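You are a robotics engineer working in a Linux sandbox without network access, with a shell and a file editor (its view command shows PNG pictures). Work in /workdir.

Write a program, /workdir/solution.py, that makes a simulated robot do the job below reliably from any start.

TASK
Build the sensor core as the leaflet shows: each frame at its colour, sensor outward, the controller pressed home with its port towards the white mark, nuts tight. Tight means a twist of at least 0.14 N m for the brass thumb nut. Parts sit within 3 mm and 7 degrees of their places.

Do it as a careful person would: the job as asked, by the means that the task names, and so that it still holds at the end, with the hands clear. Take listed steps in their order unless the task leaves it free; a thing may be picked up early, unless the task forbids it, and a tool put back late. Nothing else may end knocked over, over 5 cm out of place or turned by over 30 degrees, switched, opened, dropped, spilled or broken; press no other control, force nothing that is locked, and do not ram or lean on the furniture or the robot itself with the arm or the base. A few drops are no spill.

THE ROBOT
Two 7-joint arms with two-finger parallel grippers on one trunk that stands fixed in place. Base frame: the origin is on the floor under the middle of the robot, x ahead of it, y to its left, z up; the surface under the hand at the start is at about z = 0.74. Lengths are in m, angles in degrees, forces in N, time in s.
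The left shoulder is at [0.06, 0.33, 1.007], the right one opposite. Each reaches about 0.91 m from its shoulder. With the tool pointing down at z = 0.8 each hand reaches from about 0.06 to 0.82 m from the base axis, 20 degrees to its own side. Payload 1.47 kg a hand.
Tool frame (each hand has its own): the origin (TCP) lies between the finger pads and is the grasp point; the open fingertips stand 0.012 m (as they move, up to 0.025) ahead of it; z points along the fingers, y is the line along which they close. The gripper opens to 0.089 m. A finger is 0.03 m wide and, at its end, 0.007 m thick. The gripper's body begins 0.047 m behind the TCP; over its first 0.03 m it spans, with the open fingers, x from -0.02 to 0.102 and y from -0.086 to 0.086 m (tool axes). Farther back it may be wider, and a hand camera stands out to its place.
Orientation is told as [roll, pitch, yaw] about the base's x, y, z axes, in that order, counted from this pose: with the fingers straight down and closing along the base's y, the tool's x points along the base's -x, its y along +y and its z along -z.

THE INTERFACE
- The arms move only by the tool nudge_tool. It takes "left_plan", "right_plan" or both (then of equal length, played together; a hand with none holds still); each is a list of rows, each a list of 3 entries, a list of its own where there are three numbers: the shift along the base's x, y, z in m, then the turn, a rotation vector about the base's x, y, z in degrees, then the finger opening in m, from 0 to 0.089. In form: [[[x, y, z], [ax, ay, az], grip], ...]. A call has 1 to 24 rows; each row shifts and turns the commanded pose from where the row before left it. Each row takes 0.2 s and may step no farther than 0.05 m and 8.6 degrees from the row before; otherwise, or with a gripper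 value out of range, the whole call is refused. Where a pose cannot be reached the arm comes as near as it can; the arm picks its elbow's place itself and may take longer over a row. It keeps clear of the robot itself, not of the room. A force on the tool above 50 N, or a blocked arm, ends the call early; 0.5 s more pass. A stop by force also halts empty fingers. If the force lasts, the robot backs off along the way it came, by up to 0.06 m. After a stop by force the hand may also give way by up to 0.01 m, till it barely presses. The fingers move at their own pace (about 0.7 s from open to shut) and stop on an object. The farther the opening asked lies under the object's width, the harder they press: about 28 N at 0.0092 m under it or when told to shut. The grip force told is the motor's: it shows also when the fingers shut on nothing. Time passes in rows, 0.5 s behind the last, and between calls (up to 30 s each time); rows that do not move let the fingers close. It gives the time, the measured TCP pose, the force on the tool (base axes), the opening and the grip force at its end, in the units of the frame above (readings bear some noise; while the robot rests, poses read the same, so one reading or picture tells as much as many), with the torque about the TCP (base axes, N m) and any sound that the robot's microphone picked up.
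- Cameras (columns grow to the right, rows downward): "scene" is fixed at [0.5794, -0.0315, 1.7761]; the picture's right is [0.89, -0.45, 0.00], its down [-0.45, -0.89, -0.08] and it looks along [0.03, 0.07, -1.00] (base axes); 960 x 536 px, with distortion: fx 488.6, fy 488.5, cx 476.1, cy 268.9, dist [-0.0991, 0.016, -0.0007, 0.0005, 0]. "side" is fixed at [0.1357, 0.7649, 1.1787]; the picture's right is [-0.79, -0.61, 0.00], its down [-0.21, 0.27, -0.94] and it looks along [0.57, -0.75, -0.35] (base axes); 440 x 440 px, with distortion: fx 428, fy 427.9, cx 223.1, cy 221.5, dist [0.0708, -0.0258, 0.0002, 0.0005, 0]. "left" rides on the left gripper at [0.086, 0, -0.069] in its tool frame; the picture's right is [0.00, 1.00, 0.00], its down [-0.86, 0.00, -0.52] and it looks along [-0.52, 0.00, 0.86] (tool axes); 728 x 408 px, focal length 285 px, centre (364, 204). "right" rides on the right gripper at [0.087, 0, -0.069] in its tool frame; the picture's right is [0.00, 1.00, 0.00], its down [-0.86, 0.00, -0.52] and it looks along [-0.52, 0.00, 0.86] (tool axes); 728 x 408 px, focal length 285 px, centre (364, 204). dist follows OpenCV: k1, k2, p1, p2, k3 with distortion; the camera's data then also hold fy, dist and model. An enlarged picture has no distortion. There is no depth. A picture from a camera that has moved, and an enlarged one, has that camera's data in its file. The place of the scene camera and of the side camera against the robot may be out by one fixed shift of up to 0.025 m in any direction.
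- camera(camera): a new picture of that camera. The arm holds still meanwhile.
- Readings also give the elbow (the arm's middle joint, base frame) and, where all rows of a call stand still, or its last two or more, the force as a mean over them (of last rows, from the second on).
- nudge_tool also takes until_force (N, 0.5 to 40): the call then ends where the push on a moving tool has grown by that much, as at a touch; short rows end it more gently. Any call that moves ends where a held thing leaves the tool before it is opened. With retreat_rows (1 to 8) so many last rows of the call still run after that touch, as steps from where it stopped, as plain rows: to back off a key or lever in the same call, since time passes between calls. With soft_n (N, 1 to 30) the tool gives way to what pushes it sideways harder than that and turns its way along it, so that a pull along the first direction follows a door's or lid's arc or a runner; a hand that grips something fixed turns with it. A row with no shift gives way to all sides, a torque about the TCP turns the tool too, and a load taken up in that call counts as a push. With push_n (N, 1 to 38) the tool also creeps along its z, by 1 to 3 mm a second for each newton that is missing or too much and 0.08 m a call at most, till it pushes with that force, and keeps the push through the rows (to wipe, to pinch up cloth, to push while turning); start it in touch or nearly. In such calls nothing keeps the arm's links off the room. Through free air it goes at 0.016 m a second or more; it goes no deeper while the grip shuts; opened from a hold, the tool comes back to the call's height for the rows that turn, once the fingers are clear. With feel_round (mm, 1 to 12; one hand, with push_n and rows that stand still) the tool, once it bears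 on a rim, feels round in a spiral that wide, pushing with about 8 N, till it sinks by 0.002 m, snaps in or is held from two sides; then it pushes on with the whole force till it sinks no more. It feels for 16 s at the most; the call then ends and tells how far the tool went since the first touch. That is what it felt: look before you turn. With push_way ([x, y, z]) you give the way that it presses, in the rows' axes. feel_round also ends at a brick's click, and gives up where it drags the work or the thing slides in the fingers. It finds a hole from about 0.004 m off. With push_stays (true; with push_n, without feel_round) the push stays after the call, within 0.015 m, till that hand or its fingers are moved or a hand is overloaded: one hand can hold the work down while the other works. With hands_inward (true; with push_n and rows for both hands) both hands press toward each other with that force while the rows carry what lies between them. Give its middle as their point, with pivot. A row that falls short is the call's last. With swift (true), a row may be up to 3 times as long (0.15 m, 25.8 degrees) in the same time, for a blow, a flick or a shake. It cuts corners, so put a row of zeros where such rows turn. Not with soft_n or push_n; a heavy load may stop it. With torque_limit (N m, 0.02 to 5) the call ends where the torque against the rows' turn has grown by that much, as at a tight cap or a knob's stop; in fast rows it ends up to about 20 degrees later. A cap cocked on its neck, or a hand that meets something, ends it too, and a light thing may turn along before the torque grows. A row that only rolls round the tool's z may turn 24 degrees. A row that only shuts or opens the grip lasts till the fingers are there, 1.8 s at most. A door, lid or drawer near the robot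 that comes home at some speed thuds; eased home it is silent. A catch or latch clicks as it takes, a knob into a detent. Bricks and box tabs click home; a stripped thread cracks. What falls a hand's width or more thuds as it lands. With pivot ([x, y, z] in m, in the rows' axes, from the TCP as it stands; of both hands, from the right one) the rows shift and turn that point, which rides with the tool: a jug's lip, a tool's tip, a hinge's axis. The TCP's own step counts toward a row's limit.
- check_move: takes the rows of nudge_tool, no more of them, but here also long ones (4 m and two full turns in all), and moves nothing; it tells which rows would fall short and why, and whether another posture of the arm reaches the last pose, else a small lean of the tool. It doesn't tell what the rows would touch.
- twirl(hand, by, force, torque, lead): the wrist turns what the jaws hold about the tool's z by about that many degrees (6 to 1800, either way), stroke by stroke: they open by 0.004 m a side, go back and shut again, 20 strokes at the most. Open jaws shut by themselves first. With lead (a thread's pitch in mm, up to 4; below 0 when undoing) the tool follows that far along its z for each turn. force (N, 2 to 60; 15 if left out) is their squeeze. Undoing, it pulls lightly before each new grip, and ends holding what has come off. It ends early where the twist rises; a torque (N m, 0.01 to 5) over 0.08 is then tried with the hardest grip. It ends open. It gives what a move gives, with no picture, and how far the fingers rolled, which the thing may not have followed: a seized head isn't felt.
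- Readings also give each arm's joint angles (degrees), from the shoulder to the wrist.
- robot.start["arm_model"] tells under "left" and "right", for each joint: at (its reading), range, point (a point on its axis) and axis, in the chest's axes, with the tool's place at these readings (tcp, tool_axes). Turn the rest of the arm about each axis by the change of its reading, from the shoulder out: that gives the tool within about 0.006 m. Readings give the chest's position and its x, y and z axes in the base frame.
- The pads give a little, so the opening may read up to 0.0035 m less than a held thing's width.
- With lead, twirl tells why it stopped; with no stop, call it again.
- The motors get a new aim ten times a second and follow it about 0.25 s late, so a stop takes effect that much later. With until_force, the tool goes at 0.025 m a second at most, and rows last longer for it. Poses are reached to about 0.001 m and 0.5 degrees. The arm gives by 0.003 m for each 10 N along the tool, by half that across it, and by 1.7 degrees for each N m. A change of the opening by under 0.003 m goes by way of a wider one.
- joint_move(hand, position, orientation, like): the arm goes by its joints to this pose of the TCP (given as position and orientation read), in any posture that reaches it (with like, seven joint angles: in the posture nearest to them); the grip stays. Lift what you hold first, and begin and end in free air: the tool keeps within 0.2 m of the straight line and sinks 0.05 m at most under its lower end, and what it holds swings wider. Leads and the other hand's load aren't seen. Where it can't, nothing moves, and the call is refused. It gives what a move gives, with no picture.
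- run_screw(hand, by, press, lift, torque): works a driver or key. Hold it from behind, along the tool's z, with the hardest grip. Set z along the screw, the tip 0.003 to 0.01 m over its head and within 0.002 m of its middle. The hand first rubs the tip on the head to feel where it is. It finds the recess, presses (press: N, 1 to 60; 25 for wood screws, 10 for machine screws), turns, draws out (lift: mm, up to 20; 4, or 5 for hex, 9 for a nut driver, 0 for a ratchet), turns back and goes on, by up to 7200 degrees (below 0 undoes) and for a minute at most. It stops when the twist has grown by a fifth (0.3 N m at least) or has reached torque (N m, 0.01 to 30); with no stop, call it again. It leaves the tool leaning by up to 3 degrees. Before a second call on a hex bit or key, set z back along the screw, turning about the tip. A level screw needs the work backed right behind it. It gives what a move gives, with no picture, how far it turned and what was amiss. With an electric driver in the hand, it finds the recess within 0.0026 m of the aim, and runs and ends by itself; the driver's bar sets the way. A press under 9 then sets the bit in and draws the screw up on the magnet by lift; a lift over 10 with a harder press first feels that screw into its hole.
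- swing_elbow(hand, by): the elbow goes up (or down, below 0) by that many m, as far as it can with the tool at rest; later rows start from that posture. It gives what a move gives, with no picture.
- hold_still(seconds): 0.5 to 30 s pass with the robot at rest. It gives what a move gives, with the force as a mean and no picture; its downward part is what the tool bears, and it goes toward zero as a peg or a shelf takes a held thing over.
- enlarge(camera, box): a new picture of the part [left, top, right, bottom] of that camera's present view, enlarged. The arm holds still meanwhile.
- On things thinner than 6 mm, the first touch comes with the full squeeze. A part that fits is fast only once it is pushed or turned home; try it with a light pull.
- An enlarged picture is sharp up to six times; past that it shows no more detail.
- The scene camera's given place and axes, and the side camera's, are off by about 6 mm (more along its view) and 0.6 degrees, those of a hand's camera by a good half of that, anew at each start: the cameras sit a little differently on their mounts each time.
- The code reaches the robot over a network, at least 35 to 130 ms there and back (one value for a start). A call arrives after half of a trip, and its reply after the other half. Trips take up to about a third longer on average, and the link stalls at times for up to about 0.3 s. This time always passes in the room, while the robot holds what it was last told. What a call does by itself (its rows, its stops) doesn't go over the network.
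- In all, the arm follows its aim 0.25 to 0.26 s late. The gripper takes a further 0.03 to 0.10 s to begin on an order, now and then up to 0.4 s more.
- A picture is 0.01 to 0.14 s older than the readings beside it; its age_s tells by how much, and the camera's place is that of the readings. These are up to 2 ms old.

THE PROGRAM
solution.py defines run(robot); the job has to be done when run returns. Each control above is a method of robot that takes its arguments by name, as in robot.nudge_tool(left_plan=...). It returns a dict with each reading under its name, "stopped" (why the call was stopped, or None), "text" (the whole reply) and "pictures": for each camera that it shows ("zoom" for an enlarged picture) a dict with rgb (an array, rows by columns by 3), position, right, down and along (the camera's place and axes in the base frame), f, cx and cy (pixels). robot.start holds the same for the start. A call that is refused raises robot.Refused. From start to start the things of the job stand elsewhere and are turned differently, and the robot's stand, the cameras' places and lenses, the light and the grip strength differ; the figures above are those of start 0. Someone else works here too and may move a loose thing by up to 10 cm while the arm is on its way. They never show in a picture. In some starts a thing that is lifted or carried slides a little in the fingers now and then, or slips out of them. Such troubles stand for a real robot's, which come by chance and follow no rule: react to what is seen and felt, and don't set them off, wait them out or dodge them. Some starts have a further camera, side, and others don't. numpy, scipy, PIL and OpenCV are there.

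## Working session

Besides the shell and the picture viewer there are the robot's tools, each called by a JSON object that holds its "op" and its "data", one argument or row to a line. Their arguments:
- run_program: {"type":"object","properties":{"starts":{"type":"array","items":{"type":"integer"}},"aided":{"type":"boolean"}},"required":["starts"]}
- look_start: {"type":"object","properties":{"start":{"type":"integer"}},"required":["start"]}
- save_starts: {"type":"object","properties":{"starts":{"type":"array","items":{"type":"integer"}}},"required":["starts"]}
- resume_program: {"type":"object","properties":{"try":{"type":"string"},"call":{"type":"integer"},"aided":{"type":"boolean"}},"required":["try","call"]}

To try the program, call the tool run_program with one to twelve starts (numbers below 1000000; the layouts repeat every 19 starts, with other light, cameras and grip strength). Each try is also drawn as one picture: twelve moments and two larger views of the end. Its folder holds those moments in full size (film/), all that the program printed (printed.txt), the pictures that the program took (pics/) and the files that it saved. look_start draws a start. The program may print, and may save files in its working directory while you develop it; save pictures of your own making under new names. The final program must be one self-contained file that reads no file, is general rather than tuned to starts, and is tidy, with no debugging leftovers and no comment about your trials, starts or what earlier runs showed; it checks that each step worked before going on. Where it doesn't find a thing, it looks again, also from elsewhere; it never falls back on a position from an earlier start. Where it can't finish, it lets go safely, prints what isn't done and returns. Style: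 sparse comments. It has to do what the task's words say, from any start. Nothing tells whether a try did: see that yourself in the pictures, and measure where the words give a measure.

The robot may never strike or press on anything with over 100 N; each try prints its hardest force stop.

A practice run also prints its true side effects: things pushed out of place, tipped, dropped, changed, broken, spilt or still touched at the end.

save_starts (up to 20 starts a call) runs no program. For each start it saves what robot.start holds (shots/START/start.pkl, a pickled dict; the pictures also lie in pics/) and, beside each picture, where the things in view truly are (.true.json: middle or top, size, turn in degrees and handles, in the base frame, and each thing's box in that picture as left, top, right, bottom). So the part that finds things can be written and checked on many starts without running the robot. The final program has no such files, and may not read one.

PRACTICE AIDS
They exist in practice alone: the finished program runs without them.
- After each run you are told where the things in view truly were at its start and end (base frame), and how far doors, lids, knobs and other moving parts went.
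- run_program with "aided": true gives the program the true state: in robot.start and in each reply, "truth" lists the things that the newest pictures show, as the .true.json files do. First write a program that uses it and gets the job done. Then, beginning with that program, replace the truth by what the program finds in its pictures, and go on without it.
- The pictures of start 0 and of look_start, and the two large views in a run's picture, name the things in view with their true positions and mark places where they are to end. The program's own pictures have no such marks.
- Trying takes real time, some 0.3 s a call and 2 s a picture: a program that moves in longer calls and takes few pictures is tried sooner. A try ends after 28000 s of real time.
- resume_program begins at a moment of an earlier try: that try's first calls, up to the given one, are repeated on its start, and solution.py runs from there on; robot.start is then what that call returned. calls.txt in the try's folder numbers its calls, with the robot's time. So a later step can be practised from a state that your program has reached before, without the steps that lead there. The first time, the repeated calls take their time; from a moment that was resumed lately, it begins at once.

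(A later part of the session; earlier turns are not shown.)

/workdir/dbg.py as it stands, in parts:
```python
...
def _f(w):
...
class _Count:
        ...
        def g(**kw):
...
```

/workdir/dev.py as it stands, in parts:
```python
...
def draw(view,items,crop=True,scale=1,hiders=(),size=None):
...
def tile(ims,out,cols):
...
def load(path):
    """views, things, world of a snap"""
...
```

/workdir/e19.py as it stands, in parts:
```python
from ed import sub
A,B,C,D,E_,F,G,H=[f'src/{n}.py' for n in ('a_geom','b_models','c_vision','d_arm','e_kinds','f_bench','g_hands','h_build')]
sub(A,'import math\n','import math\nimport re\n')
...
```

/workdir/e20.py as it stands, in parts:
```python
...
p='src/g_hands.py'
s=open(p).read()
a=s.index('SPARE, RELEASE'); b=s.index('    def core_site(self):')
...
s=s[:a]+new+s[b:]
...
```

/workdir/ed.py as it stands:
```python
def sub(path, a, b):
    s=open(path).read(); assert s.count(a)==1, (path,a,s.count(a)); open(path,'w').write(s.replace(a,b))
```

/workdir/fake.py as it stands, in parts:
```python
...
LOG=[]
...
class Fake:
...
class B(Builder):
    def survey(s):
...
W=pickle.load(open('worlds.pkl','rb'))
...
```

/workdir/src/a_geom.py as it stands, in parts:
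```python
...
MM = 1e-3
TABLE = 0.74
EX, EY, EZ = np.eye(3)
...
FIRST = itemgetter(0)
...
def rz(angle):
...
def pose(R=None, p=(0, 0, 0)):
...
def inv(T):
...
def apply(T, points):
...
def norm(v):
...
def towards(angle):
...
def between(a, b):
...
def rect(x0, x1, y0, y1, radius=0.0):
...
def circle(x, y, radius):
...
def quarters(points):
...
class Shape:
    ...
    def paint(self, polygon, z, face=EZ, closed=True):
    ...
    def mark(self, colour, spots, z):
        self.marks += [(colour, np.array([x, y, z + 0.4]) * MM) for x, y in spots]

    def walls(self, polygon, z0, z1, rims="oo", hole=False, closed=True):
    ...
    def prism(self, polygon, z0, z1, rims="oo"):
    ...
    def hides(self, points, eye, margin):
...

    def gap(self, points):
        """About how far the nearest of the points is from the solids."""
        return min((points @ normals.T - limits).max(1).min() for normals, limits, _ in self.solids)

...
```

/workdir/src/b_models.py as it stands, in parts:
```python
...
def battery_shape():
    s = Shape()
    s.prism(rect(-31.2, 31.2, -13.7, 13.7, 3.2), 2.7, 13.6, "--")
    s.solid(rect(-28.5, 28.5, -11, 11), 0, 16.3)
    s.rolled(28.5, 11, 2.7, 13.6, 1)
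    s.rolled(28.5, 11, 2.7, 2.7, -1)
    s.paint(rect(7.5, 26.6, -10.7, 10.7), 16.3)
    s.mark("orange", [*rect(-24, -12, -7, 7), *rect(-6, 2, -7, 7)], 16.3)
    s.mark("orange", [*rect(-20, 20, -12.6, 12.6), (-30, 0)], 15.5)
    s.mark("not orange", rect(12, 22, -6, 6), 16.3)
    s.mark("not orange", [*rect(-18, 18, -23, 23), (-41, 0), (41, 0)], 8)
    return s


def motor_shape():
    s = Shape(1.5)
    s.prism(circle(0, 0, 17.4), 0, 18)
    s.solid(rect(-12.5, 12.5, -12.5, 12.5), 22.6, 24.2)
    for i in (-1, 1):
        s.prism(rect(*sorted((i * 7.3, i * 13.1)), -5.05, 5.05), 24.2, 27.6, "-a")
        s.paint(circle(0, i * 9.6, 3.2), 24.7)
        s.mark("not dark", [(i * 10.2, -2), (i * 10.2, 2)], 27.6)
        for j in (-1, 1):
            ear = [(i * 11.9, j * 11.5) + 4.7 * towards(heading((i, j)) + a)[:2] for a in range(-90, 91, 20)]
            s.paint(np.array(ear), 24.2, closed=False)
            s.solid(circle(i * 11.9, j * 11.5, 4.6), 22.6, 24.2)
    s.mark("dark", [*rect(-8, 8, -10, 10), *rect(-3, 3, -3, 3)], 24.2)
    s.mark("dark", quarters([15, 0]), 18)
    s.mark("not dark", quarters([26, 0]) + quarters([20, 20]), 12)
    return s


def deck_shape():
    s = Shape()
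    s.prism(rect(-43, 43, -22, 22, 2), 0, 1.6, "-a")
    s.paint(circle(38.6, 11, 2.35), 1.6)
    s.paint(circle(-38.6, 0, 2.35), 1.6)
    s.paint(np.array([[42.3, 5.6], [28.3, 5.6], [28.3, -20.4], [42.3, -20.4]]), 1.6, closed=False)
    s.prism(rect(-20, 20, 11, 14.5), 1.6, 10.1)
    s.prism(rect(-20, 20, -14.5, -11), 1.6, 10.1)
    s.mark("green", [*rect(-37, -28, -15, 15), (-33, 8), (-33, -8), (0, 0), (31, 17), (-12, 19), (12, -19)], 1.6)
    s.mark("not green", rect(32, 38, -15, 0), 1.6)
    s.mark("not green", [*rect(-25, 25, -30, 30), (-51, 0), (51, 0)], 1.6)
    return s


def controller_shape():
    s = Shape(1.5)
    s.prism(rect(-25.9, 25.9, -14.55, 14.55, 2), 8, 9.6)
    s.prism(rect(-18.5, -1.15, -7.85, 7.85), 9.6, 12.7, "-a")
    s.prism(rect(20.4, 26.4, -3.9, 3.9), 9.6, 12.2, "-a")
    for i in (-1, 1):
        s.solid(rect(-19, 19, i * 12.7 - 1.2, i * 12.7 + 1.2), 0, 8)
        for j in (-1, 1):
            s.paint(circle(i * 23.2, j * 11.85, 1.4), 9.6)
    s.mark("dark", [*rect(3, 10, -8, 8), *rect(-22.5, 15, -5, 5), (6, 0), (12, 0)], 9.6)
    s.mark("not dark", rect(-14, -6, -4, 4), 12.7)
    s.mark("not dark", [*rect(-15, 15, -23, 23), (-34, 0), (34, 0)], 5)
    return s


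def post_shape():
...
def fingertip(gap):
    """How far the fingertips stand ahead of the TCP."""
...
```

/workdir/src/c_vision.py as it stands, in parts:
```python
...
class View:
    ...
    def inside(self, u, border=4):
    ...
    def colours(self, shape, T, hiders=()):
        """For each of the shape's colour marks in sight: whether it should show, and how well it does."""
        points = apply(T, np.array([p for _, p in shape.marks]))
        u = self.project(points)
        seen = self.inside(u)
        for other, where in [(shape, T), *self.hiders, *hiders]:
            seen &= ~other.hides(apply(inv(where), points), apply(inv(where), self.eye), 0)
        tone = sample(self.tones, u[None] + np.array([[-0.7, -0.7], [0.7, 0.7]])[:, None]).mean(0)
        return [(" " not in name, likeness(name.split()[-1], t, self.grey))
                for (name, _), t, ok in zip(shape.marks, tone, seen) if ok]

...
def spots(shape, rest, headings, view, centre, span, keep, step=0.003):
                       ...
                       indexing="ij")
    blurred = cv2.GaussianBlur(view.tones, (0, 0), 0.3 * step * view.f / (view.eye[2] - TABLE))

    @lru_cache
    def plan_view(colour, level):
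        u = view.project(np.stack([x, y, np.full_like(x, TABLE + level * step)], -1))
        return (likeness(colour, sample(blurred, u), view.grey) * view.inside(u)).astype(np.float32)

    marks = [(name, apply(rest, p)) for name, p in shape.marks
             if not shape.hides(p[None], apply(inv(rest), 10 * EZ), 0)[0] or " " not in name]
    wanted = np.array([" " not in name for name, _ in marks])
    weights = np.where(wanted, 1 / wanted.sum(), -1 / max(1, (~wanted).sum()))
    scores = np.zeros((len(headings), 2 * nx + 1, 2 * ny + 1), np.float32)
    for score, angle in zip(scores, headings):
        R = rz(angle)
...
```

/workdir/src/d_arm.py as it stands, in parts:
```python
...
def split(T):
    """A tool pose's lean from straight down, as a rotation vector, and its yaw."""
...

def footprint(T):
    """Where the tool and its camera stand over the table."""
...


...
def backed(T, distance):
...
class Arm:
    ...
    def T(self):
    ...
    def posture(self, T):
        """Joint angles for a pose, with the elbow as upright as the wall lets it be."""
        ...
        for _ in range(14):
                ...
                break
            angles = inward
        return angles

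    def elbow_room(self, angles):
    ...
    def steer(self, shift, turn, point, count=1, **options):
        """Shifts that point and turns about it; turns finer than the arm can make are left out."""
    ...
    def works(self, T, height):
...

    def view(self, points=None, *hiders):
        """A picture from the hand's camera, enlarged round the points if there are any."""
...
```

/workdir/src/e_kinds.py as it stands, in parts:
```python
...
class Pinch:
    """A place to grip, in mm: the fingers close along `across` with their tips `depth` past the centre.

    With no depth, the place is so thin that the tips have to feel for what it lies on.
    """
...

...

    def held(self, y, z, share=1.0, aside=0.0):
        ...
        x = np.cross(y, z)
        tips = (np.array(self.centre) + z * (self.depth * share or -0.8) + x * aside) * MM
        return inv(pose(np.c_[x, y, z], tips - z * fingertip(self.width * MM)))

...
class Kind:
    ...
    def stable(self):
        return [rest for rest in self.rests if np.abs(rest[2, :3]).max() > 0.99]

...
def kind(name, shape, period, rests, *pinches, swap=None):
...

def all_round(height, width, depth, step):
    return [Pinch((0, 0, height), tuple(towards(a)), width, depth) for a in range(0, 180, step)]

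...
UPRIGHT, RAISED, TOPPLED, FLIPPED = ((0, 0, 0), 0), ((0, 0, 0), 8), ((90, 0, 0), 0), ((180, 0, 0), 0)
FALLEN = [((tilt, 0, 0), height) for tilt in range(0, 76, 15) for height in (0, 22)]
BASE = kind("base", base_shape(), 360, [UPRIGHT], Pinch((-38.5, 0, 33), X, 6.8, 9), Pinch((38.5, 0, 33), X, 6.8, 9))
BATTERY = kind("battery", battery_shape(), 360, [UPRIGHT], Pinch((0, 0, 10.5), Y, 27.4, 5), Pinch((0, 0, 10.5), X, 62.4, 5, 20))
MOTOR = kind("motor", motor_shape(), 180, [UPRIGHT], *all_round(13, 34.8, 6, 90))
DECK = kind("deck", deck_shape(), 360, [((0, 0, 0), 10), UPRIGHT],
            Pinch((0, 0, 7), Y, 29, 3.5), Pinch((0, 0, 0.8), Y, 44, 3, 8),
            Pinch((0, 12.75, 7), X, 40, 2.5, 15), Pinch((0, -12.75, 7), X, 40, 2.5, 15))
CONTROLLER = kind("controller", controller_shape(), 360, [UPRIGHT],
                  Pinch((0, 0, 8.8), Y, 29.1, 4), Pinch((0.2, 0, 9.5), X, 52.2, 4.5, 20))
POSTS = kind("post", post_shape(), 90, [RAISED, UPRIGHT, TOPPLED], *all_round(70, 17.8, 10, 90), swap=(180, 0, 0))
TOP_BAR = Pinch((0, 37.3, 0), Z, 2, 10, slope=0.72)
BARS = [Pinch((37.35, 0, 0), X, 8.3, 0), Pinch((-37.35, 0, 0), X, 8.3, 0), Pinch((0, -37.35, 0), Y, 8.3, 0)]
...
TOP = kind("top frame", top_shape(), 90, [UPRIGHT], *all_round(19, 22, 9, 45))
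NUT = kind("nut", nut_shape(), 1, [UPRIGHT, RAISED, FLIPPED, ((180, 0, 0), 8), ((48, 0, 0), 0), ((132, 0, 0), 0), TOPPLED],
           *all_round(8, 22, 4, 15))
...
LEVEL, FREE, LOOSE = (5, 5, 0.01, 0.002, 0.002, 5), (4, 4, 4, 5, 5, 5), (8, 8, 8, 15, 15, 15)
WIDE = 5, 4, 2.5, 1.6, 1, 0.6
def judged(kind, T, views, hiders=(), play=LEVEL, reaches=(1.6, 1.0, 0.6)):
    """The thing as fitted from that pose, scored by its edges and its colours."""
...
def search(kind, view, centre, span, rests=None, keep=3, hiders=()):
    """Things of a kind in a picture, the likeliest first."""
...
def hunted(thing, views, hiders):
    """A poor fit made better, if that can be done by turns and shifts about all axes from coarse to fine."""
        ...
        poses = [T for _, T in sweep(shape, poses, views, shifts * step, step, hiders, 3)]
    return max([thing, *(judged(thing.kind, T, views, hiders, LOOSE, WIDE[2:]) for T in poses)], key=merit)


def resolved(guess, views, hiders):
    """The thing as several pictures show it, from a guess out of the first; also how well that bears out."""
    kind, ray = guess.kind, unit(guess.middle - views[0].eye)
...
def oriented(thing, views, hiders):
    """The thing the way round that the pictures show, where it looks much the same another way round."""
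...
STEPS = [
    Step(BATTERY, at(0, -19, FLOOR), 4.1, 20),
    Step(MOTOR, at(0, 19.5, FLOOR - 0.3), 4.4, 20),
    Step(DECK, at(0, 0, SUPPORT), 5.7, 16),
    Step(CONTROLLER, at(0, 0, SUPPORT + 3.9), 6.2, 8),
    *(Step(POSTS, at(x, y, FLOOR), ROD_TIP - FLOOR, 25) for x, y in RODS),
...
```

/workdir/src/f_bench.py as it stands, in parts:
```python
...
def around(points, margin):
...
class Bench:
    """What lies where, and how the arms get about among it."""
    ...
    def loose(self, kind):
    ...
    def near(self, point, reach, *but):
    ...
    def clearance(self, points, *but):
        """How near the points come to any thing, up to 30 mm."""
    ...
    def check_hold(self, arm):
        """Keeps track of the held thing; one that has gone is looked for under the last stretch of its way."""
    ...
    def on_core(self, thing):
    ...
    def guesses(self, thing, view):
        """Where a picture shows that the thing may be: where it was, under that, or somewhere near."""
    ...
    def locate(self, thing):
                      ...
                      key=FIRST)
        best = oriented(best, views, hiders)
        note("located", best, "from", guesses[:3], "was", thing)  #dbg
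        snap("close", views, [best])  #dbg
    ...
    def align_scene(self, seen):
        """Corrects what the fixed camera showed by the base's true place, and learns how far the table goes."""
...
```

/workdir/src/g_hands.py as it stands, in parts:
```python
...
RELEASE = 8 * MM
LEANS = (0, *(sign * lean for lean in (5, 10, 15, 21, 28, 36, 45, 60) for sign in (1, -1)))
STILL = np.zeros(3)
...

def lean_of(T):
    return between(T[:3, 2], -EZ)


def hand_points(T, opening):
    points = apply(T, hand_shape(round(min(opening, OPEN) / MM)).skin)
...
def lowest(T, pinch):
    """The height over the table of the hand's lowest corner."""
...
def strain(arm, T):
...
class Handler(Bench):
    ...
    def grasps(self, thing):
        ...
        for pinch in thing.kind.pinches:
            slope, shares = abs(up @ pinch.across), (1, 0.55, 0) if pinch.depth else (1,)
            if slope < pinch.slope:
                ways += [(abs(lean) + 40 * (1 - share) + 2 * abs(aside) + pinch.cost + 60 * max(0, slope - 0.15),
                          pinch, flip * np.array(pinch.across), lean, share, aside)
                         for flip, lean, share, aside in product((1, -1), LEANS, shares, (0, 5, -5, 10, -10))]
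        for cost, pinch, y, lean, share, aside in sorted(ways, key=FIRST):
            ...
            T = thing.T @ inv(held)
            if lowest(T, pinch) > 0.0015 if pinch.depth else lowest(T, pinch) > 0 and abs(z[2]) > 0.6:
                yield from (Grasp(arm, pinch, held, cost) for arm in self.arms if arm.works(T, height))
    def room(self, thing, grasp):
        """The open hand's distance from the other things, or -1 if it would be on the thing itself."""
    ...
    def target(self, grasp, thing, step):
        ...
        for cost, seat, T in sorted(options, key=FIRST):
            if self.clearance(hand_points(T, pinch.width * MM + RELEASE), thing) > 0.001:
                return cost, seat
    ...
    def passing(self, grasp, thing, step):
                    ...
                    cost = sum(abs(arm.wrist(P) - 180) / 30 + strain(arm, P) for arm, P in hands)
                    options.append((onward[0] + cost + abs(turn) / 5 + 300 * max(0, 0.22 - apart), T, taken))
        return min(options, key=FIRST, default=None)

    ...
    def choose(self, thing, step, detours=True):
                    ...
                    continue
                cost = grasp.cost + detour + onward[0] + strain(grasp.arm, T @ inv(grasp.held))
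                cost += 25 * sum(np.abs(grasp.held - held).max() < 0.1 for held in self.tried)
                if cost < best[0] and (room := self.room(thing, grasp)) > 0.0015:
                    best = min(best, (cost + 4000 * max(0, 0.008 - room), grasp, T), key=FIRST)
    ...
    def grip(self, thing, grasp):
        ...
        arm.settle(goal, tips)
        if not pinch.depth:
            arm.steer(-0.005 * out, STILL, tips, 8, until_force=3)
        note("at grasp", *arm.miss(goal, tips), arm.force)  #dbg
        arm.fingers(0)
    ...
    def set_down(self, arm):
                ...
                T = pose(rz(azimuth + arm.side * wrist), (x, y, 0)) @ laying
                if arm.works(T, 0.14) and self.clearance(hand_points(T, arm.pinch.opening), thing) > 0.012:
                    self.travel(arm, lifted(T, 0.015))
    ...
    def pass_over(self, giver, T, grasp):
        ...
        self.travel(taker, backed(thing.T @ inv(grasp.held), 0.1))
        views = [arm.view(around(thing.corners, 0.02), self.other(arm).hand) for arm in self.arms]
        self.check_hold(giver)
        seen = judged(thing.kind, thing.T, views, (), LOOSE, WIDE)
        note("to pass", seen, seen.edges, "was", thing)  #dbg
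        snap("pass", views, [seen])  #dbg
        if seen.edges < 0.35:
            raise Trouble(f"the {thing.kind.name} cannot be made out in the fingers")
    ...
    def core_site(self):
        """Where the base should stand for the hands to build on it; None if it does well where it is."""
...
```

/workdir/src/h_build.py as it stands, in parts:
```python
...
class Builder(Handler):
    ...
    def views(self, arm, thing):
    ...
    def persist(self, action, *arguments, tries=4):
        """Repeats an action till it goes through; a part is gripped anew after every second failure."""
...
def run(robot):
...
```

```bash
cd /workdir && cat > e23.py <<'E'
from ed import sub
A,B,C,D,E,F,G,H=[f'src/{n}.py' for n in 'a_geom b_models c_vision d_arm e_kinds f_bench g_hands h_build'.split()]
# marks
sub(A,'''        self.marks += [(colour, np.array([x, y, z + 0.4]) * MM) for x, y in spots]
''','''        self.marks += [(colour, np.array([x, y, z + 0.4]) * MM) for x, y in spots]
''')
sub(A,'''    def gap(self, points):''','''    def telling(self, eye):
        """Which colour marks count from there: not hidden, nor meant to lie beside the shape and in line with it."""
        points = np.array([point for _, point in self.marks])
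        beside = np.array([" " in name and self.gap(point[None]) > 0.003 for name, point in self.marks])
        return ~self.hides(points, eye, 0) & ~(beside & self.hides(points, 2 * points - eye, 0.002))

    def gap(self, points):''')
sub(C,'''        seen = self.inside(u)
        for other, where in [(shape, T), *self.hiders, *hiders]:''','''        seen = self.inside(u) & shape.telling(apply(inv(T), self.eye))
        for other, where in [*self.hiders, *hiders]:''')
sub(C,'''    marks = [(name, apply(rest, p)) for name, p in shape.marks
             if not shape.hides(p[None], apply(inv(rest), 10 * EZ), 0)[0] or " " not in name]''',
'''    marks = [(name, apply(rest, p)) for (name, p), telling in zip(shape.marks, shape.telling(rest[2, :3] * 10))
             if telling or " " not in name]''')
sub(B,'''    s.mark("not orange", [*rect(-18, 18, -23, 23), (-41, 0), (41, 0)], 8)
''','''    s.mark("not orange", [*rect(-18, 18, -23, 23), (-41, 0), (41, 0)], 8)
    s.mark("orange", [*rect(-22, 22, -6, 6), *rect(-10, 14, -4, 4)], -0.8)
    s.mark("orange", [*rect(-26, 26, -14, 14), *rect(-31.6, 31.6, -5, 5)], 8)
    for z in (-10, 26):
        s.mark("not orange", [(-15, 0), (15, 0)], z)
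''')
sub(B,'''    s.mark("not dark", quarters([26, 0]) + quarters([20, 20]), 12)
''','''    s.mark("not dark", quarters([26, 0]) + quarters([20, 20]), 12)
    s.mark("dark", quarters([10, 0]), -0.8)
    s.mark("dark", quarters([18.2, 0]) + quarters([12.9, 12.9]), 6)
    s.mark("not dark", [(-6, 0), (6, 0)], -10)
''')
sub(B,'''    s.prism(rect(-43, 43, -22, 22, 2), 0, 1.6, "-a")
    s.paint(circle(38.6, 11, 2.35), 1.6)
    s.paint(circle(-38.6, 0, 2.35), 1.6)
''','''    s.prism(rect(-43, 43, -22, 22, 2), 0, 1.6, "--")
    for outline in (rect(-43, 43, -22, 22, 2), circle(38.6, 11, 2.35), circle(-38.6, 0, 2.35)):
        s.paint(outline, 1.6)
        s.paint(outline, 0, -EZ)
''')
sub(B,'''    s.mark("not green", rect(32, 38, -15, 0), 1.6)
''','''    s.mark("green", [*rect(-33, 33, -14, 0), *rect(-12, 12, -13, 13)], -0.8)
    s.mark("not green", rect(32, 38, -15, 0), 1.6)
''')
sub(B,'''            s.paint(circle(i * 23.2, j * 11.85, 1.4), 9.6)
''','''            s.paint(circle(i * 23.2, j * 11.85, 1.4), 9.6)
            s.paint(circle(i * 23.2, j * 11.85, 1.4), 8, -EZ)
''')
sub(B,'''    s.mark("not dark", rect(-14, -6, -4, 4), 12.7)
''','''    s.mark("dark", [*rect(-14, -6, -4, 4), *rect(6, 20, -4, 4)], 7.2)
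    s.mark("not dark", rect(-14, -6, -4, 4), 12.7)
''')
# kinds
sub(E,'''    With no depth, the place is so thin that the tips have to feel for what it lies on.''',
'''    With no depth, the place is so thin that only the corners of slanting fingers get a hold on it.''')
sub(E,'''        tips = (np.array(self.centre) + z * (self.depth * share or -0.8) + x * aside) * MM
        return inv(pose(np.c_[x, y, z], tips - z * fingertip(self.width * MM)))''',
'''        lead = z * self.depth * share + x * aside if self.depth else -0.8 * z - 15 * x * np.sign(x[2] * z[2])
        return inv(pose(np.c_[x, y, z], (self.centre + lead) * MM - z * fingertip(self.width * MM)))''')
sub(E,'''BATTERY = kind("battery", battery_shape(), 360, [UPRIGHT], Pinch((0, 0, 10.5), Y, 27.4, 5), Pinch((0, 0, 10.5), X, 62.4, 5, 20))
MOTOR = kind("motor", motor_shape(), 180, [UPRIGHT], *all_round(13, 34.8, 6, 90))
DECK = kind("deck", deck_shape(), 360, [((0, 0, 0), 10), UPRIGHT],''','''BATTERY = kind("battery", battery_shape(), 360, [UPRIGHT, FLIPPED, *ON_SIDE, *ON_END],
               Pinch((0, 0, 10.5), Y, 27.4, 5), Pinch((0, 0, 10.5), X, 62.4, 5, 20))
MOTOR = kind("motor", motor_shape(), 180, [UPRIGHT, FLIPPED, ON_SIDE[0], ON_END[0]], *all_round(13, 34.8, 6, 90))
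DECK = kind("deck", deck_shape(), 360, [((0, 0, 0), 10), UPRIGHT, FLIPPED],''')
sub(E,'''CONTROLLER = kind("controller", controller_shape(), 360, [UPRIGHT],''','''CONTROLLER = kind("controller", controller_shape(), 360, [UPRIGHT, FLIPPED, ((80, 0, 0), 0), ((-80, 0, 0), 0)],''')
sub(E,'''FALLEN = [''','''ON_SIDE, ON_END = [TOPPLED, ((-90, 0, 0), 0)], [((0, 90, 0), 0), ((0, -90, 0), 0)]
FALLEN = [''')
sub(E,'''POSTS = kind("post", post_shape(), 90, [RAISED, UPRIGHT, TOPPLED], *all_round(70, 17.8, 10, 90), swap=(180, 0, 0))''',
'''POSTS = kind("post", post_shape(), 90, [RAISED, UPRIGHT, TOPPLED], *all_round(70, 17.8, 10, 90),
             *all_round(56, 17.8, 10, 90, 30), *all_round(42, 17.8, 10, 90, 60), swap=(180, 0, 0))''')
sub(E,'''def all_round(height, width, depth, step):
    return [Pinch((0, 0, height), tuple(towards(a)), width, depth) for a in range(0, 180, step)]''',
'''def all_round(height, width, depth, step, cost=0):
    return [Pinch((0, 0, height), tuple(towards(a)), width, depth, cost) for a in range(0, 180, step)]''')
sub(E,'''        return [rest for rest in self.rests if np.abs(rest[2, :3]).max() > 0.99]''','''        return [rest for rest in self.rests if np.abs(rest[2, :3]).max() > 0.98]''')
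# arm
sub(D,'''            angles = inward
        return angles
''','''            angles = inward
        return None if angles is None or abs(angles[6]) > 174 else angles
''')
sub(D,'''    def view(self, points=None, *hiders):''','''    def suits(self, T):
        """A tool that leans far needs a closer check of the joints."""
        if lean_of(T) < 20:
            return True
        angles = self.posture(T)
        return angles is not None and abs(angles[6]) < 168 and self.elbow_room(angles) > 0.015

    def view(self, points=None, *hiders):''')
sub(D,'''def footprint(T):''','''def lean_of(T):
    return between(T[:3, 2], -EZ)


def footprint(T):''')
sub(G,'''def lean_of(T):
    return between(T[:3, 2], -EZ)


''','')
sub(F,'''        best = oriented(best, views, hiders)
''','''        best = oriented(hunted(best, views, hiders) if best.edges < 0.5 else best, views, hiders)
''')
sub(G,'''            slope, shares = abs(up @ pinch.across), (1, 0.55, 0) if pinch.depth else (1,)
            if slope < pinch.slope:
                ways += [(abs(lean) + 40 * (1 - share) + 2 * abs(aside) + pinch.cost + 60 * max(0, slope - 0.15),
                          pinch, flip * np.array(pinch.across), lean, share, aside)
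                         for flip, lean, share, aside in product((1, -1), LEANS, shares, (0, 5, -5, 10, -10))]''',
'''            slope = abs(up @ pinch.across)
            places = list(product((1, 0.55, 0, -0.35), (0, 5, -5, 10, -10))) if pinch.depth else [(1, 0)]
            if slope < pinch.slope:
                ways += [(abs(lean) + 40 * (1 - share) + 2 * abs(aside) + pinch.cost + 60 * max(0, slope - 0.15),
                          pinch, flip * np.array(pinch.across), lean, share, aside)
                         for flip, lean, (share, aside) in product((1, -1), LEANS, places)]''')
sub(G,'''lowest(T, pinch) > 0 and abs(z[2]) > 0.6:''','''0.6 < abs(z[2]) < 0.95:''')
sub(G,'''            if self.clearance(hand_points(T, pinch.width * MM + RELEASE), thing) > 0.001:''',
'''            if self.clearance(hand_points(T, pinch.width * MM + RELEASE), thing) > 0.001 and arm.suits(T):''')
sub(G,'''                    options.append((onward[0] + cost + abs(turn) / 5 + 300 * max(0, 0.22 - apart), T, taken))
        return min(options, key=FIRST, default=None)''','''                    options.append((onward[0] + cost + abs(turn) / 5 + 300 * max(0, 0.22 - apart), T, taken, hands))
        return next((option[:3] for option in sorted(options, key=FIRST)
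                     if all(arm.suits(P) and arm.suits(backed(P, 0.1)) for arm, P in option[3])), None)''')
sub(G,'''                cost = grasp.cost + detour + onward[0] + strain(grasp.arm, T @ inv(grasp.held))
                cost += 25 * sum(np.abs(grasp.held - held).max() < 0.1 for held in self.tried)
                if cost < best[0] and (room := self.room(thing, grasp)) > 0.0015:''','''                hand = T @ inv(grasp.held)
                cost = grasp.cost + detour + onward[0] + strain(grasp.arm, hand)
                cost += 25 * sum(np.abs(grasp.held - held).max() < 0.1 for held in self.tried)
                if cost < best[0] and (room := self.room(thing, grasp)) > 0.0015 and grasp.arm.suits(hand):''')
sub(G,'''        if not pinch.depth:
            arm.steer(-0.005 * out, STILL, tips, 8, until_force=3)
''','''        for _ in range(0 if pinch.depth else 6):
            if arm.force @ out < 2.5:
                arm.steer(-MM * out, STILL, tips)
''')
sub(G,'''                if arm.works(T, 0.14) and self.clearance(hand_points(T, arm.pinch.opening), thing) > 0.012:''',
'''                if arm.works(T, 0.14) and self.clearance(hand_points(T, arm.pinch.opening), thing) > 0.012 and arm.suits(T):''')
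sub(G,'''        views = [arm.view(around(thing.corners, 0.02), self.other(arm).hand) for arm in self.arms]
        self.check_hold(giver)
        seen = judged(thing.kind, thing.T, views, (), LOOSE, WIDE)
''','''        views = [arm.view(around(thing.corners, 0.02), self.other(arm).hand) for arm in (giver, taker)]
        self.check_hold(giver)
        seen = judged(thing.kind, thing.T, views[:1], (), LOOSE, WIDE)
        seen = judged(thing.kind, hunted(seen, views[:1], ()).T, views, (), FREE, (1, 0.6))
''')
sub(G,"if seen.edges < 0.35:","if seen.edges < 0.5:")
sub(E,'''for T in poses)], key=merit)


def resolved''','''for T in poses)],
               key=lambda option: option.edges * (option.score + 0.2))


def resolved''')
E
cp -r src src_019 && python3 e23.py && ./mk && cat t24.py && (python3 fake.py 0 1 2 3 4 5 6 7 8 9 > /tmp/f1.txt & python3 fake.py 10 11 12 13 14 15 16 17 18 > /tmp/f2.txt; wait; cat /tmp/f1.txt /tmp/f2.txt)
```

```text
from dev import *
from dev import _f
import sys,multiprocessing as mp
class A: load=None
def job(f):
    views,things,world=load(f)
    old=things[0];b=Bench.__new__(Bench);b.things=world;b.phantoms=[];b.arms=[A(),A()]
    b.core=next(t for t in world if t.kind is BASE)
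    c=[t for t in world if t.kind is old.kind and not t.seated]
    thing=min(c,key=lambda t:norm(t.middle-old.middle))
    t0=time.process_time()
    gs=b.guesses(thing,views[0])
    if not gs: return f"{f[9:-10]} NONE old {_f(old)}"
    middle=gs[0].middle;hiders=b.near(middle,.1,thing)
    _,best=max((resolved(g,views,hiders) for g in gs[:8] if norm(g.middle-middle)<.03),key=FIRST)
    best=oriented(best,views,hiders);T=levelled(best)
    d=norm(best.middle-old.middle)*1e3;tilt=between(T[:3,2],old.T[:3,2]);turn=abs(wrap(heading(T[:3,0])-heading(old.T[:3,0]),old.kind.period))
    flag='**' if d>1 or tilt>4 or turn>2 or best.score<.5 else ''
    return f"{flag} {f[9:-10]} {_f(best)} e{best.edges:.2f} old {_f(old.T)} d{d:.1f} tilt{tilt:.0f} turn{turn:.0f} cpu{time.process_time()-t0:.1f}"
fs=sorted(glob.glob(f'runs/{sys.argv[1]}_start*/k*_close.pkl'))
with mp.Pool(2) as p:
    for r in p.imap(job,fs): print(r,flush=True)
0 t=1909 calls=426 swings=155 room=2 j7=160 sag=4 near=0.18 cpu=62 bas:l*(0,0) bat:l mot:l20 dec:r20 con:l48*(28,0) con:l pos:r pos:r pos:r pos:r blu:l gre:l red:l yel:l top:l5 nut:l nut:r nut:r15*(10,5) nut:l nut:r46*(20,0) nut:l
1 t=1535 calls=348 swings=131 room=12 j7=147 sag=0 near=0.12 cpu=34 bas:r*(0,0) bat:r mot:r dec:r con:l5 pos:r pos:r pos:r pos:r blu:l gre:l red:l yel:l top:l nut:r nut:r nut:r
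2 t=1912 calls=430 swings=159 room=4 j7=157 sag=5 near=0.21 cpu=105 bas:l*(0,0) bat:l23 mot:r dec:r con:l10*(10,0) con:l pos:r pos:r pos:r pos:r blu:l gre:l red:l yel:l top:l nut:r nut:r74*(70,10) nut:r30*(70,10) nut:l nut:r nut:r
3 t=1756 calls=359 swings=141 room=3 j7=153 sag=0 near=0.13 cpu=38 bat:l mot:l dec:r5 con:l pos:l pos:r pos:r pos:r blu:l gre:l red:l yel:l top:l nut:l nut:l nut:r nut:r
4 t=1774 calls=371 swings=140 room=3 j7=164 sag=7 near=0.19 cpu=45 bat:r mot:l dec:r20 con:l pos:r pos:r pos:r pos:r blu:l gre:l red:l yel:l top:l nut:r nut:r nut:r nut:r38*(48,0) nut:r
5 t=1771 calls=365 swings=135 room=3 j7=160 sag=0 near=0.16 cpu=38 bas:l*(0,0) bat:l28 mot:l dec:r con:l pos:l pos:r pos:r pos:r blu:l gre:l red:l yel:l top:l nut:l nut:l nut:r nut:r
6 t=1587 calls=361 swings=133 room=28 j7=148 sag=3 near=0.17 cpu=31 bas:r*(0,0) bat:l mot:l dec:r con:r51*(21,0) con:r pos:r pos:r pos:r pos:r blu:l gre:l red:l yel:l top:l nut:r nut:r nut:r
7 t=1814 calls=379 swings=139 room=99 j7=161 sag=6 near=0.17 cpu=31 bas:l5*(5,0) bat:r mot:r5 dec:r35 con:r56*(28,0) con:r pos:r pos:r pos:r pos:r blu:l gre:l red:l yel:l top:l nut:r nut:r nut:r nut:r
8 t=1508 calls=336 swings=130 room=2 j7=155 sag=3 near=0.19 cpu=32 bat:r43 mot:l dec:r con:l pos:l pos:r pos:r pos:r blu:l gre:l red:l yel:l top:l nut:r nut:r nut:r
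9 t=1599 calls=362 swings=132 room=3 j7=163 sag=0 near=0.19 cpu=43 bas:l*(0,0) bat:l28 mot:l dec:r con:l25 pos:r pos:r pos:r pos:r blu:l gre:l red:l yel:l top:l nut:r5*(5,0) nut:r nut:r nut:r
10 t=1753 calls=368 swings=135 room=2 j7=161 sag=0 near=0.22 cpu=32 bas:l*(0,0) bat:r mot:l dec:r con:l pos:r pos:r pos:r pos:r blu:l gre:l red:l yel:l top:l nut:r nut:l nut:r nut:r
11 t=1713 calls=349 swings=132 room=10 j7=156 sag=0 near=0.15 cpu=33 bat:r mot:l dec:r con:r pos:r pos:r pos:r pos:r blu:l gre:l red:l yel:l top:l nut:r nut:r nut:r nut:r
12 t=1860 calls=404 swings=148 room=2 j7=155 sag=6 near=0.19 cpu=47 bas:l*(0,0) bat:l mot:r dec:r15 con:l25*(15,0) con:l pos:r pos:r pos:r pos:r blu:l gre:l red:l yel:l top:l nut:r nut:r nut:r nut:r38*(48,0) nut:r
13 t=1719 calls=349 swings=134 room=3 j7=162 sag=0 near=0.17 cpu=31 bat:r mot:r dec:r con:r5 pos:r pos:r pos:r pos:r blu:l gre:l red:l yel:l top:l nut:r nut:r nut:r nut:r
14 t=1619 calls=369 swings=138 room=3 j7=151 sag=0 near=0.16 cpu=40 bas:l*(0,0) bat:l mot:l dec:r30 con:l25*(15,0) con:r pos:l pos:r pos:r pos:r blu:l gre:l red:l yel:l top:l nut:l nut:r nut:l
15 t=1553 calls=352 swings=135 room=3 j7=154 sag=0 near=0.19 cpu=41 bas:l*(0,0) bat:l mot:l dec:r con:l pos:r pos:r pos:r pos:r blu:l gre:l red:l yel:l top:l nut:l nut:l nut:l
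16 t=1722 calls=350 swings=133 room=25 j7=149 sag=0 near=0.13 cpu=28 bat:r mot:r dec:r con:r pos:r pos:r pos:r pos:r blu:l gre:l red:r yel:l top:l nut:r nut:r nut:r nut:r
17 t=1747 calls=369 swings=138 room=2 j7=163 sag=0 near=0.18 cpu=40 bas:l*(0,0) bat:r23 mot:l dec:r con:l pos:r pos:r pos:r pos:r blu:l gre:l red:l yel:l top:l nut:l nut:l nut:r nut:r
18 t=1724 calls=354 swings=133 room=3 j7=162 sag=0 near=0.16 cpu=37 bat:r20 mot:l dec:r con:l pos:r pos:r pos:r pos:r blu:l gre:l red:l yel:l top:l nut:r nut:l nut:r nut:r
```

```bash
cd /workdir && cat > mc.py <<'E'
"""python3 mc.py KIND N: random drops through the planner"""
import fake, copy, io, contextlib, multiprocessing as mp
from fake import *
from fake import _f
IDX=dict(battery=0,motor=1,deck=2,controller=3,post=5,blue=8,red=10,top=12,nut=14)
def job(a):
    name,seed=a;rng=np.random.default_rng(seed);n=seed%19
    r=Fake(n);b=B(r);r.b=b;b.world=W[n];b.picks=[];LOG.clear()
    b.survey();b.align_scene(b.core.T)
    site=b.core_site()
    if site is not None: b.core.T=site
    i=IDX[name];step=STEPS[i]
    for st in STEPS[:i]:
        t=b.loose(st.kind)[0];t.T=b.core.T@st.seat;t.seated=True
    th=b.loose(step.kind)[0];m=th.middle;kind=th.kind
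    rests={POSTS:[kind.rests[-1]],NUT:[kind.rests[0],kind.rests[2%len(kind.rests)],kind.rests[-1]]}.get(kind) or ([kind.rests[1],kind.rests[-1]] if 'frame' in kind.name and kind is not TOP else kind.rests[kind is DECK:])
    k=rng.integers(len(rests));rest=rests[k]
    while True:
        p=m+(b.core.middle-m)*rng.uniform(0,.9)+rng.normal(0,.04,3);th.T=pose(rz(rng.uniform(0,360)),(p[0],p[1],TABLE))@rest
        if b.clearance(apply(th.T,kind.shape.skin),th)>0 and not b.on_core(th) and min(kind.shape.gap(apply(inv(th.T)@o.T,o.kind.shape.skin)) for o in b.things if o is not th)>0: break
    th.score=.99;T0=th.T;t0=time.time();out=io.StringIO()
    try:
        with contextlib.redirect_stdout(out): b.persist(b.attempt,step,tries=5)
        res='ok'
    except Lost as e: res='LOST'
    tr=set(out.getvalue().splitlines())
    return f"{res} {name} {seed} rest{k} {_f(T0)} cpu{time.time()-t0:.0f} room{r.minroom*1e3:.0f} j7 {r.j7:.0f} sag{r.sag*1e3:.0f} "+' '.join(b.picks)+(f" {[t[14:] for t in tr]}" if tr else '')
if __name__=='__main__':
    seeds=range(int(sys.argv[2])) if ',' not in sys.argv[2] else [int(s) for s in sys.argv[2].split(',') if s]
    with mp.Pool(2) as p:
        for r in p.imap(job,[(k,s) for k in sys.argv[1].split(',') for s in seeds]): print(r,flush=True)
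E
time python3 mc.py post 60 > /tmp/mc.txt; cut -c1-170 /tmp/mc.txt | awk '{print}' | sed -E 's/\([0-9.,-]+\|[^)]*\)//' | head -60
```

```text
Still running in the background as job /tmp/bash_jobs.1000/ba774b626112 (pid 7594).
```

```bash
cd /workdir && cut -c1-190 /tmp/mc.txt | head -60
```

```text
ok post 0 rest0 (607.9,23.3,748.9|-67.2 t90.0) cpu32 room23 j7 151 sag4 pos:l61*(69,0) pos:r
ok post 1 rest0 (546.5,-234.0,748.9|161.4 t90.0) cpu31 room19 j7 160 sag6 pos:r59*(69,0) pos:l
ok post 2 rest0 (547.9,-31.1,748.9|67.4 t90.0) cpu32 room14 j7 157 sag7 pos:r59*(69,0) pos:l
ok post 3 rest0 (440.4,-65.3,748.9|33.9 t90.0) cpu31 room3 j7 172 sag5 pos:r61*(69,0) pos:r
ok post 4 rest0 (547.5,9.2,748.9|-64.7 t90.0) cpu54 room5 j7 157 sag7 pos:l155*(69,0) pos:r
ok post 5 rest0 (432.1,29.6,748.9|-36.8 t90.0) cpu24 room5 j7 150 sag5 pos:l59*(69,0) pos:l
ok post 6 rest0 (671.6,-111.5,748.9|-53.9 t90.0) cpu18 room60 j7 146 sag6 pos:r105*(45,0) pos:r
ok post 7 rest0 (581.8,-133.8,748.9|108.1 t90.0) cpu23 room109 j7 156 sag4 pos:l59*(69,0) pos:l
ok post 8 rest0 (390.0,35.0,748.9|34.6 t90.0) cpu31 room0 j7 173 sag3 pos:r61*(69,0) pos:r
ok post 9 rest0 (610.7,-78.2,748.9|-102.2 t90.0) cpu37 room12 j7 157 sag4 pos:r59*(69,0) pos:l
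ok post 10 rest0 (591.5,-73.2,748.9|-115.7 t90.0) cpu55 room8 j7 155 sag4 pos:r95*(69,0) pos:l
ok post 11 rest0 (546.0,-41.3,748.9|-55.5 t90.0) cpu28 room9 j7 156 sag31 pos:l59*(69,0) pos:l
ok post 12 rest0 (562.3,-32.3,748.9|67.6 t90.0) cpu24 room4 j7 172 sag7 pos:r59*(69,0) pos:r
ok post 13 rest0 (373.1,65.6,748.9|27.8 t90.0) cpu36 room27 j7 164 sag6 pos:l61*(69,0) pos:l
ok post 14 rest0 (509.7,-18.4,748.9|-129.1 t90.0) cpu31 room12 j7 150 sag5 pos:r71*(69,0) pos:l
ok post 15 rest0 (576.7,-109.4,748.9|-154.2 t90.0) cpu34 room11 j7 156 sag6 pos:r59*(69,0) pos:l
ok post 16 rest0 (543.9,-192.2,748.9|-83.0 t90.0) cpu22 room132 j7 150 sag5 pos:r61*(69,0) pos:r
ok post 17 rest0 (487.2,-27.3,748.9|-60.4 t90.0) cpu26 room24 j7 163 sag6 pos:l59*(69,0) pos:l
ok post 18 rest0 (434.4,-61.6,748.9|8.1 t90.0) cpu31 room21 j7 163 sag5 pos:r59*(69,0) pos:r
ok post 19 rest0 (604.6,-62.6,748.9|111.8 t90.0) cpu27 room12 j7 151 sag6 pos:l89*(69,0) pos:r
ok post 20 rest0 (579.0,-210.7,748.9|-107.1 t90.0) cpu23 room19 j7 160 sag6 pos:r59*(69,0) pos:l
ok post 21 rest0 (612.0,15.7,748.9|122.6 t90.0) cpu31 room14 j7 157 sag7 pos:l95*(69,0) pos:l
ok post 22 rest0 (468.1,-143.7,748.9|165.4 t90.0) cpu40 room3 j7 172 sag4 pos:r61*(69,0) pos:r
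ok post 23 rest0 (536.8,-57.3,748.9|-91.7 t90.0) cpu31 room3 j7 172 sag6 pos:r59*(69,0) pos:r
ok post 24 rest0 (441.1,5.2,748.9|-30.6 t90.0) cpu19 room5 j7 150 sag4 pos:l59*(69,0) pos:l
ok post 25 rest0 (626.1,-200.1,748.9|148.9 t90.0) cpu13 room60 j7 153 sag5 pos:r59*(69,0) pos:r
ok post 26 rest0 (538.7,-77.5,748.9|-67.3 t90.0) cpu34 room109 j7 156 sag7 pos:l134*(54,0) pos:l
ok post 27 rest0 (542.1,70.9,748.9|25.0 t90.0) cpu22 room12 j7 171 sag4 pos:r59*(69,0) pos:r
ok post 28 rest0 (636.8,-104.0,748.9|-118.2 t90.0) cpu20 room12 j7 157 sag6 pos:r59*(69,0) pos:l
ok post 29 rest0 (636.2,-55.6,748.9|-86.2 t90.0) cpu33 room8 j7 157 sag2 pos:r121*(69,0) pos:l
ok post 30 rest0 (420.8,-185.0,748.9|156.4 t90.0) cpu33 room9 j7 164 sag6 pos:r95*(69,0) pos:l
ok post 31 rest0 (580.9,-113.1,748.9|152.8 t90.0) cpu22 room4 j7 172 sag2 pos:r59*(69,0) pos:r
ok post 32 rest0 (548.6,-94.1,748.9|147.0 t90.0) cpu25 room13 j7 165 sag2 pos:l59*(69,0) pos:l
ok post 33 rest0 (566.2,-22.6,748.9|-148.0 t90.0) cpu38 room12 j7 151 sag5 pos:r59*(69,0) pos:l
ok post 34 rest0 (588.5,-66.8,748.9|-112.7 t90.0) cpu34 room11 j7 156 sag6 pos:r59*(69,0) pos:l
ok post 35 rest0 (395.8,-146.1,748.9|15.7 t90.0) cpu20 room132 j7 151 sag6 pos:r59*(69,0) pos:r
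```

```bash
cd /workdir && kill -- -$(cat /tmp/bash_jobs.1000/ba774b626112/pid); cat > t34.py <<'E'
import mc,cProfile,pstats
cProfile.run('print(mc.job(("post",1)))','/tmp/p')
pstats.Stats('/tmp/p').sort_stats('cumtime').print_stats(32)
E
python3 t34.py | cut -c1-140 | tail -42
```

```text
Tue Dec 22 01:39:41 2026    /tmp/p

         11381750 function calls (11253442 primitive calls) in 46.145 seconds

   Ordered by: cumulative time
   List reduced from 392 to 32 due to restriction <32>

   ncalls  tottime  percall  cumtime  percall filename:lineno(function)
        1    0.000    0.000   46.163   46.163 {built-in method builtins.exec}
        1    0.000    0.000   46.163   46.163 <string>:1(<module>)
        1    0.005    0.005   46.162   46.162 /workdir/mc.py:6(job)
        1    0.000    0.000   39.114   39.114 /workdir/src/h_build.py:331(persist)
        2    0.000    0.000   39.114   19.557 /workdir/src/h_build.py:283(attempt)
        2    0.000    0.000   34.180   17.090 /workdir/src/h_build.py:267(fetch)
        2    0.125    0.062   33.227   16.614 /workdir/src/g_hands.py:120(choose)
     1583    2.532    0.002   16.430    0.010 /workdir/src/g_hands.py:105(laying)
     6384    0.710    0.000   12.654    0.002 /workdir/src/g_hands.py:43(grasps)
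     3133    1.768    0.001    9.194    0.003 /workdir/src/f_bench.py:37(clearance)
253692/125448    0.409    0.000    7.125    0.000 {built-in method builtins.min}
        1    0.156    0.156    6.793    6.793 /workdir/src/g_hands.py:265(core_site)
    10015    0.035    0.000    6.437    0.001 /workdir/src/d_arm.py:234(works)
    11318    0.054    0.000    6.405    0.001 /workdir/src/g_hands.py:58(<genexpr>)
    17132    0.575    0.000    6.230    0.000 /workdir/src/d_arm.py:228(reaches)
   736408    5.983    0.000    5.983    0.000 {method 'reduce' of 'numpy.ufunc' objects}
   309317    4.036    0.000    4.211    0.000 /workdir/src/a_geom.py:59(apply)
    10785    0.040    0.000    3.988    0.000 /workdir/src/a_geom.py:232(gap)
    11392    0.486    0.000    3.965    0.000 /workdir/src/e_kinds.py:21(held)
    13748    0.096    0.000    3.880    0.000 /workdir/src/d_arm.py:132(wrist)
    65918    1.816    0.000    3.878    0.000 /workdir/src/a_geom.py:234(<genexpr>)
      213    0.006    0.000    3.834    0.018 /workdir/src/g_hands.py:60(room)
        1    0.000    0.000    3.791    3.791 /workdir/src/g_hands.py:261(regrip)
        1    0.038    0.038    3.791    3.791 /workdir/src/g_hands.py:218(set_down)
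    13780    0.389    0.000    3.759    0.000 /workdir/src/d_arm.py:13(split)
   170968    0.400    0.000    3.474    0.000 /workdir/src/e_kinds.py:53(tipped)
   187100    1.386    0.000    3.450    0.000 /workdir/src/a_geom.py:96(between)
    40210    0.705    0.000    2.903    0.000 /workdir/src/e_kinds.py:48(tipping)
   170964    0.174    0.000    2.836    0.000 /workdir/src/g_hands.py:114(<genexpr>)
   215802    0.274    0.000    2.659    0.000 {method 'max' of 'numpy.ndarray' objects}
```

```bash
cd /workdir && cat > t35.py <<'E'
from dev import *
from dev import _f
import sys,multiprocessing as mp,re
class A: load=None
def job(a):
    f,name=a
    views,things,world=load(f)
    b=Bench.__new__(Bench);b.things=world;b.phantoms=[];b.arms=[A(),A()]
    b.core=next(t for t in world if t.kind is BASE)
    thing=next(t for t in world if t.kind.name.startswith(name));thing.score=1.0
    thing.T=pose(None,(*thing.middle[:2],TABLE))@thing.kind.rests[0]
    t0=time.process_time()
    gs=b.guesses(thing,views[0])
    if not gs: return f"{f[9:-9]} {name} NONE",[]
    middle=gs[0].middle;hiders=b.near(middle,.1,thing)
    _,best=max((resolved(g,views,hiders) for g in gs[:8] if norm(g.middle-middle)<.03),key=FIRST)
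    best=oriented(hunted(best,views,hiders) if best.edges<.5 else best,views,hiders)
    im=draw(views[1],[best.body],size=(270,200));cv2.putText(im,f[14:-9],(2,12),0,.45,(0,255,255))
    return f"{f[9:-9]} {_f(best)} up{_f(best.T[2,:3])} e{best.edges:.2f} {_f(gs[:3])} cpu{time.process_time()-t0:.0f}",[im]
jobs=[]
for s in (3,5,6,8):
    for l in open(f'runs/020_start{s}/log.txt'):
        if 'FLIP' in l: name=l.split()[3]
        m=re.search(r'snap (k\d+_flip)$',l.strip())
        if m and name!='top' and (len(sys.argv)<2 or name in sys.argv[1:]): jobs.append((f'runs/020_start{s}/{m[1]}.pkl',name))
ims=[]
with mp.Pool(2) as p:
    for r,im in p.imap(job,jobs): print(r,flush=True);ims+=im
tile(ims,'v/a.jpg',4)
E
python3 t35.py
```

```text
start3/k009 <battery (423.4,-36.3,755.9|-40.9 t177.0) s0.81> up[-0.02 -0.05 -1.00] e0.81 [<battery (423.7,-35.9,756.3|140.2 t180.0) s0.78> <battery (400.0,-15.9,771.2|-90.3 t90.0) s0.57> <battery (423.6,-36.0,740.0|-39.9) s0.56>] cpu10
start3/k014 <motor (582.3,-107.2,757.4|-87.6 t90.2) s0.54> up[-1.00 -0.00 -0.00] e0.40 [<motor (584.7,-108.1,757.4|39.6 t90.0) s0.58> <motor (552.8,7.3,757.4|150.5 t90.0) s0.57> <motor (557.1,14.9,767.6|167.1 t180.0) s0.57>] cpu11
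start3/k019 <controller (356.9,-172.7,751.5|-153.7 t80.0) s0.67> up[0.02 -0.98 0.17] e0.52 [<controller (355.9,-172.4,753.7|-153.4 t80.0) s0.67> <controller (356.0,-172.4,753.7|-153.5 t80.0) s0.67> <controller (407.0,-55.7,753.7|138.6 t80.0) s0.61>] cpu5
start3/k024 <deck (680.1,2.8,749.2|-89.8 t179.1) s0.92> up[-0.00 -0.02 -1.00] e0.87 [<deck (679.7,2.8,750.1|-89.8 t180.0) s0.93> <deck (679.7,9.4,750.1|90.1 t180.0) s0.64> <deck (679.2,3.0,750.0|90.1) s0.54>] cpu11
start5/k009 <battery (352.5,-26.4,754.9|42.1 t176.9) s0.80> up[0.02 0.05 -1.00] e0.78 [<battery (352.4,-26.6,756.3|-138.6 t180.0) s0.73> <battery (348.9,-19.5,753.7|-138.5 t90.0) s0.72> <battery (345.5,-22.5,753.7|42.5 t90.0) s0.68>] cpu9
start6/k018 <motor (348.8,55.9,766.3|62.4 t177.4) s0.72> up[0.03 -0.04 -1.00] e0.69 [<motor (348.1,56.1,767.6|63.1 t180.0) s0.71> <motor (341.6,53.9,757.4|101.0 t90.0) s0.47> <motor (341.6,53.9,757.4|-168.7 t90.0) s0.45>] cpu5
start6/k023 <battery (415.1,-13.6,752.8|123.0 t91.2) s0.57> up[0.01 1.00 -0.02] e0.69 [<battery (414.8,-13.7,753.7|-56.8 t90.0) s0.62> <battery (414.8,-13.7,753.7|123.2 t90.0) s0.61> <battery (423.0,-13.6,756.3|-56.9 t180.0) s0.48>] cpu9
start6/k028 <deck (353.0,-73.0,740.1|-140.6 t0.6) s0.92> up[0.01 -0.01 1.00] e0.88 [<deck (353.0,-72.9,740.0|-140.5) s0.92> <deck (349.7,-71.1,750.0|-141.1) s0.68> <deck (348.1,-72.6,750.1|-140.5 t180.0) s0.63>] cpu11
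start8/k009 <controller (502.1,38.3,752.5|-133.1 t76.8) s0.58> up[0.02 0.97 0.23] e0.53 [<controller (507.4,42.6,753.7|-133.6 t80.0) s0.77> <controller (630.6,81.7,752.7|-28.8 t180.0) s0.73> <controller (591.5,-47.4,753.7|-43.1 t80.0) s0.56>] cpu7
start8/k014 <deck (384.4,-206.9,750.0|-126.2 t177.9) s0.93> up[0.01 -0.04 -1.00] e0.88 [<deck (384.5,-207.1,750.1|-126.2 t180.0) s0.89> <deck (380.4,-212.5,750.1|-126.7 t180.0) s0.64> <deck (383.8,-206.7,750.0|53.6) s0.54>] cpu14
start8/k019 <motor (367.5,186.6,756.9|123.8 t90.2) s0.60> up[0.02 1.00 -0.00] e0.59 [<motor (367.3,186.2,757.4|122.7 t90.0) s0.68> <motor (372.7,189.5,767.6|104.8 t180.0) s0.64> <motor (367.3,186.3,757.4|40.8 t90.0) s0.59>] cpu8
start8/k029 <battery (681.7,-32.4,771.0|-79.4 t89.8) s0.83> up[-1.00 0.00 0.00] e0.75 [<battery (681.9,-32.5,771.2|-136.9 t90.0) s0.82> <battery (681.9,-32.5,771.2|-136.9 t90.0) s0.82> <battery (681.9,-32.5,771.2|40.8 t90.0) s0.81>] cpu9
```

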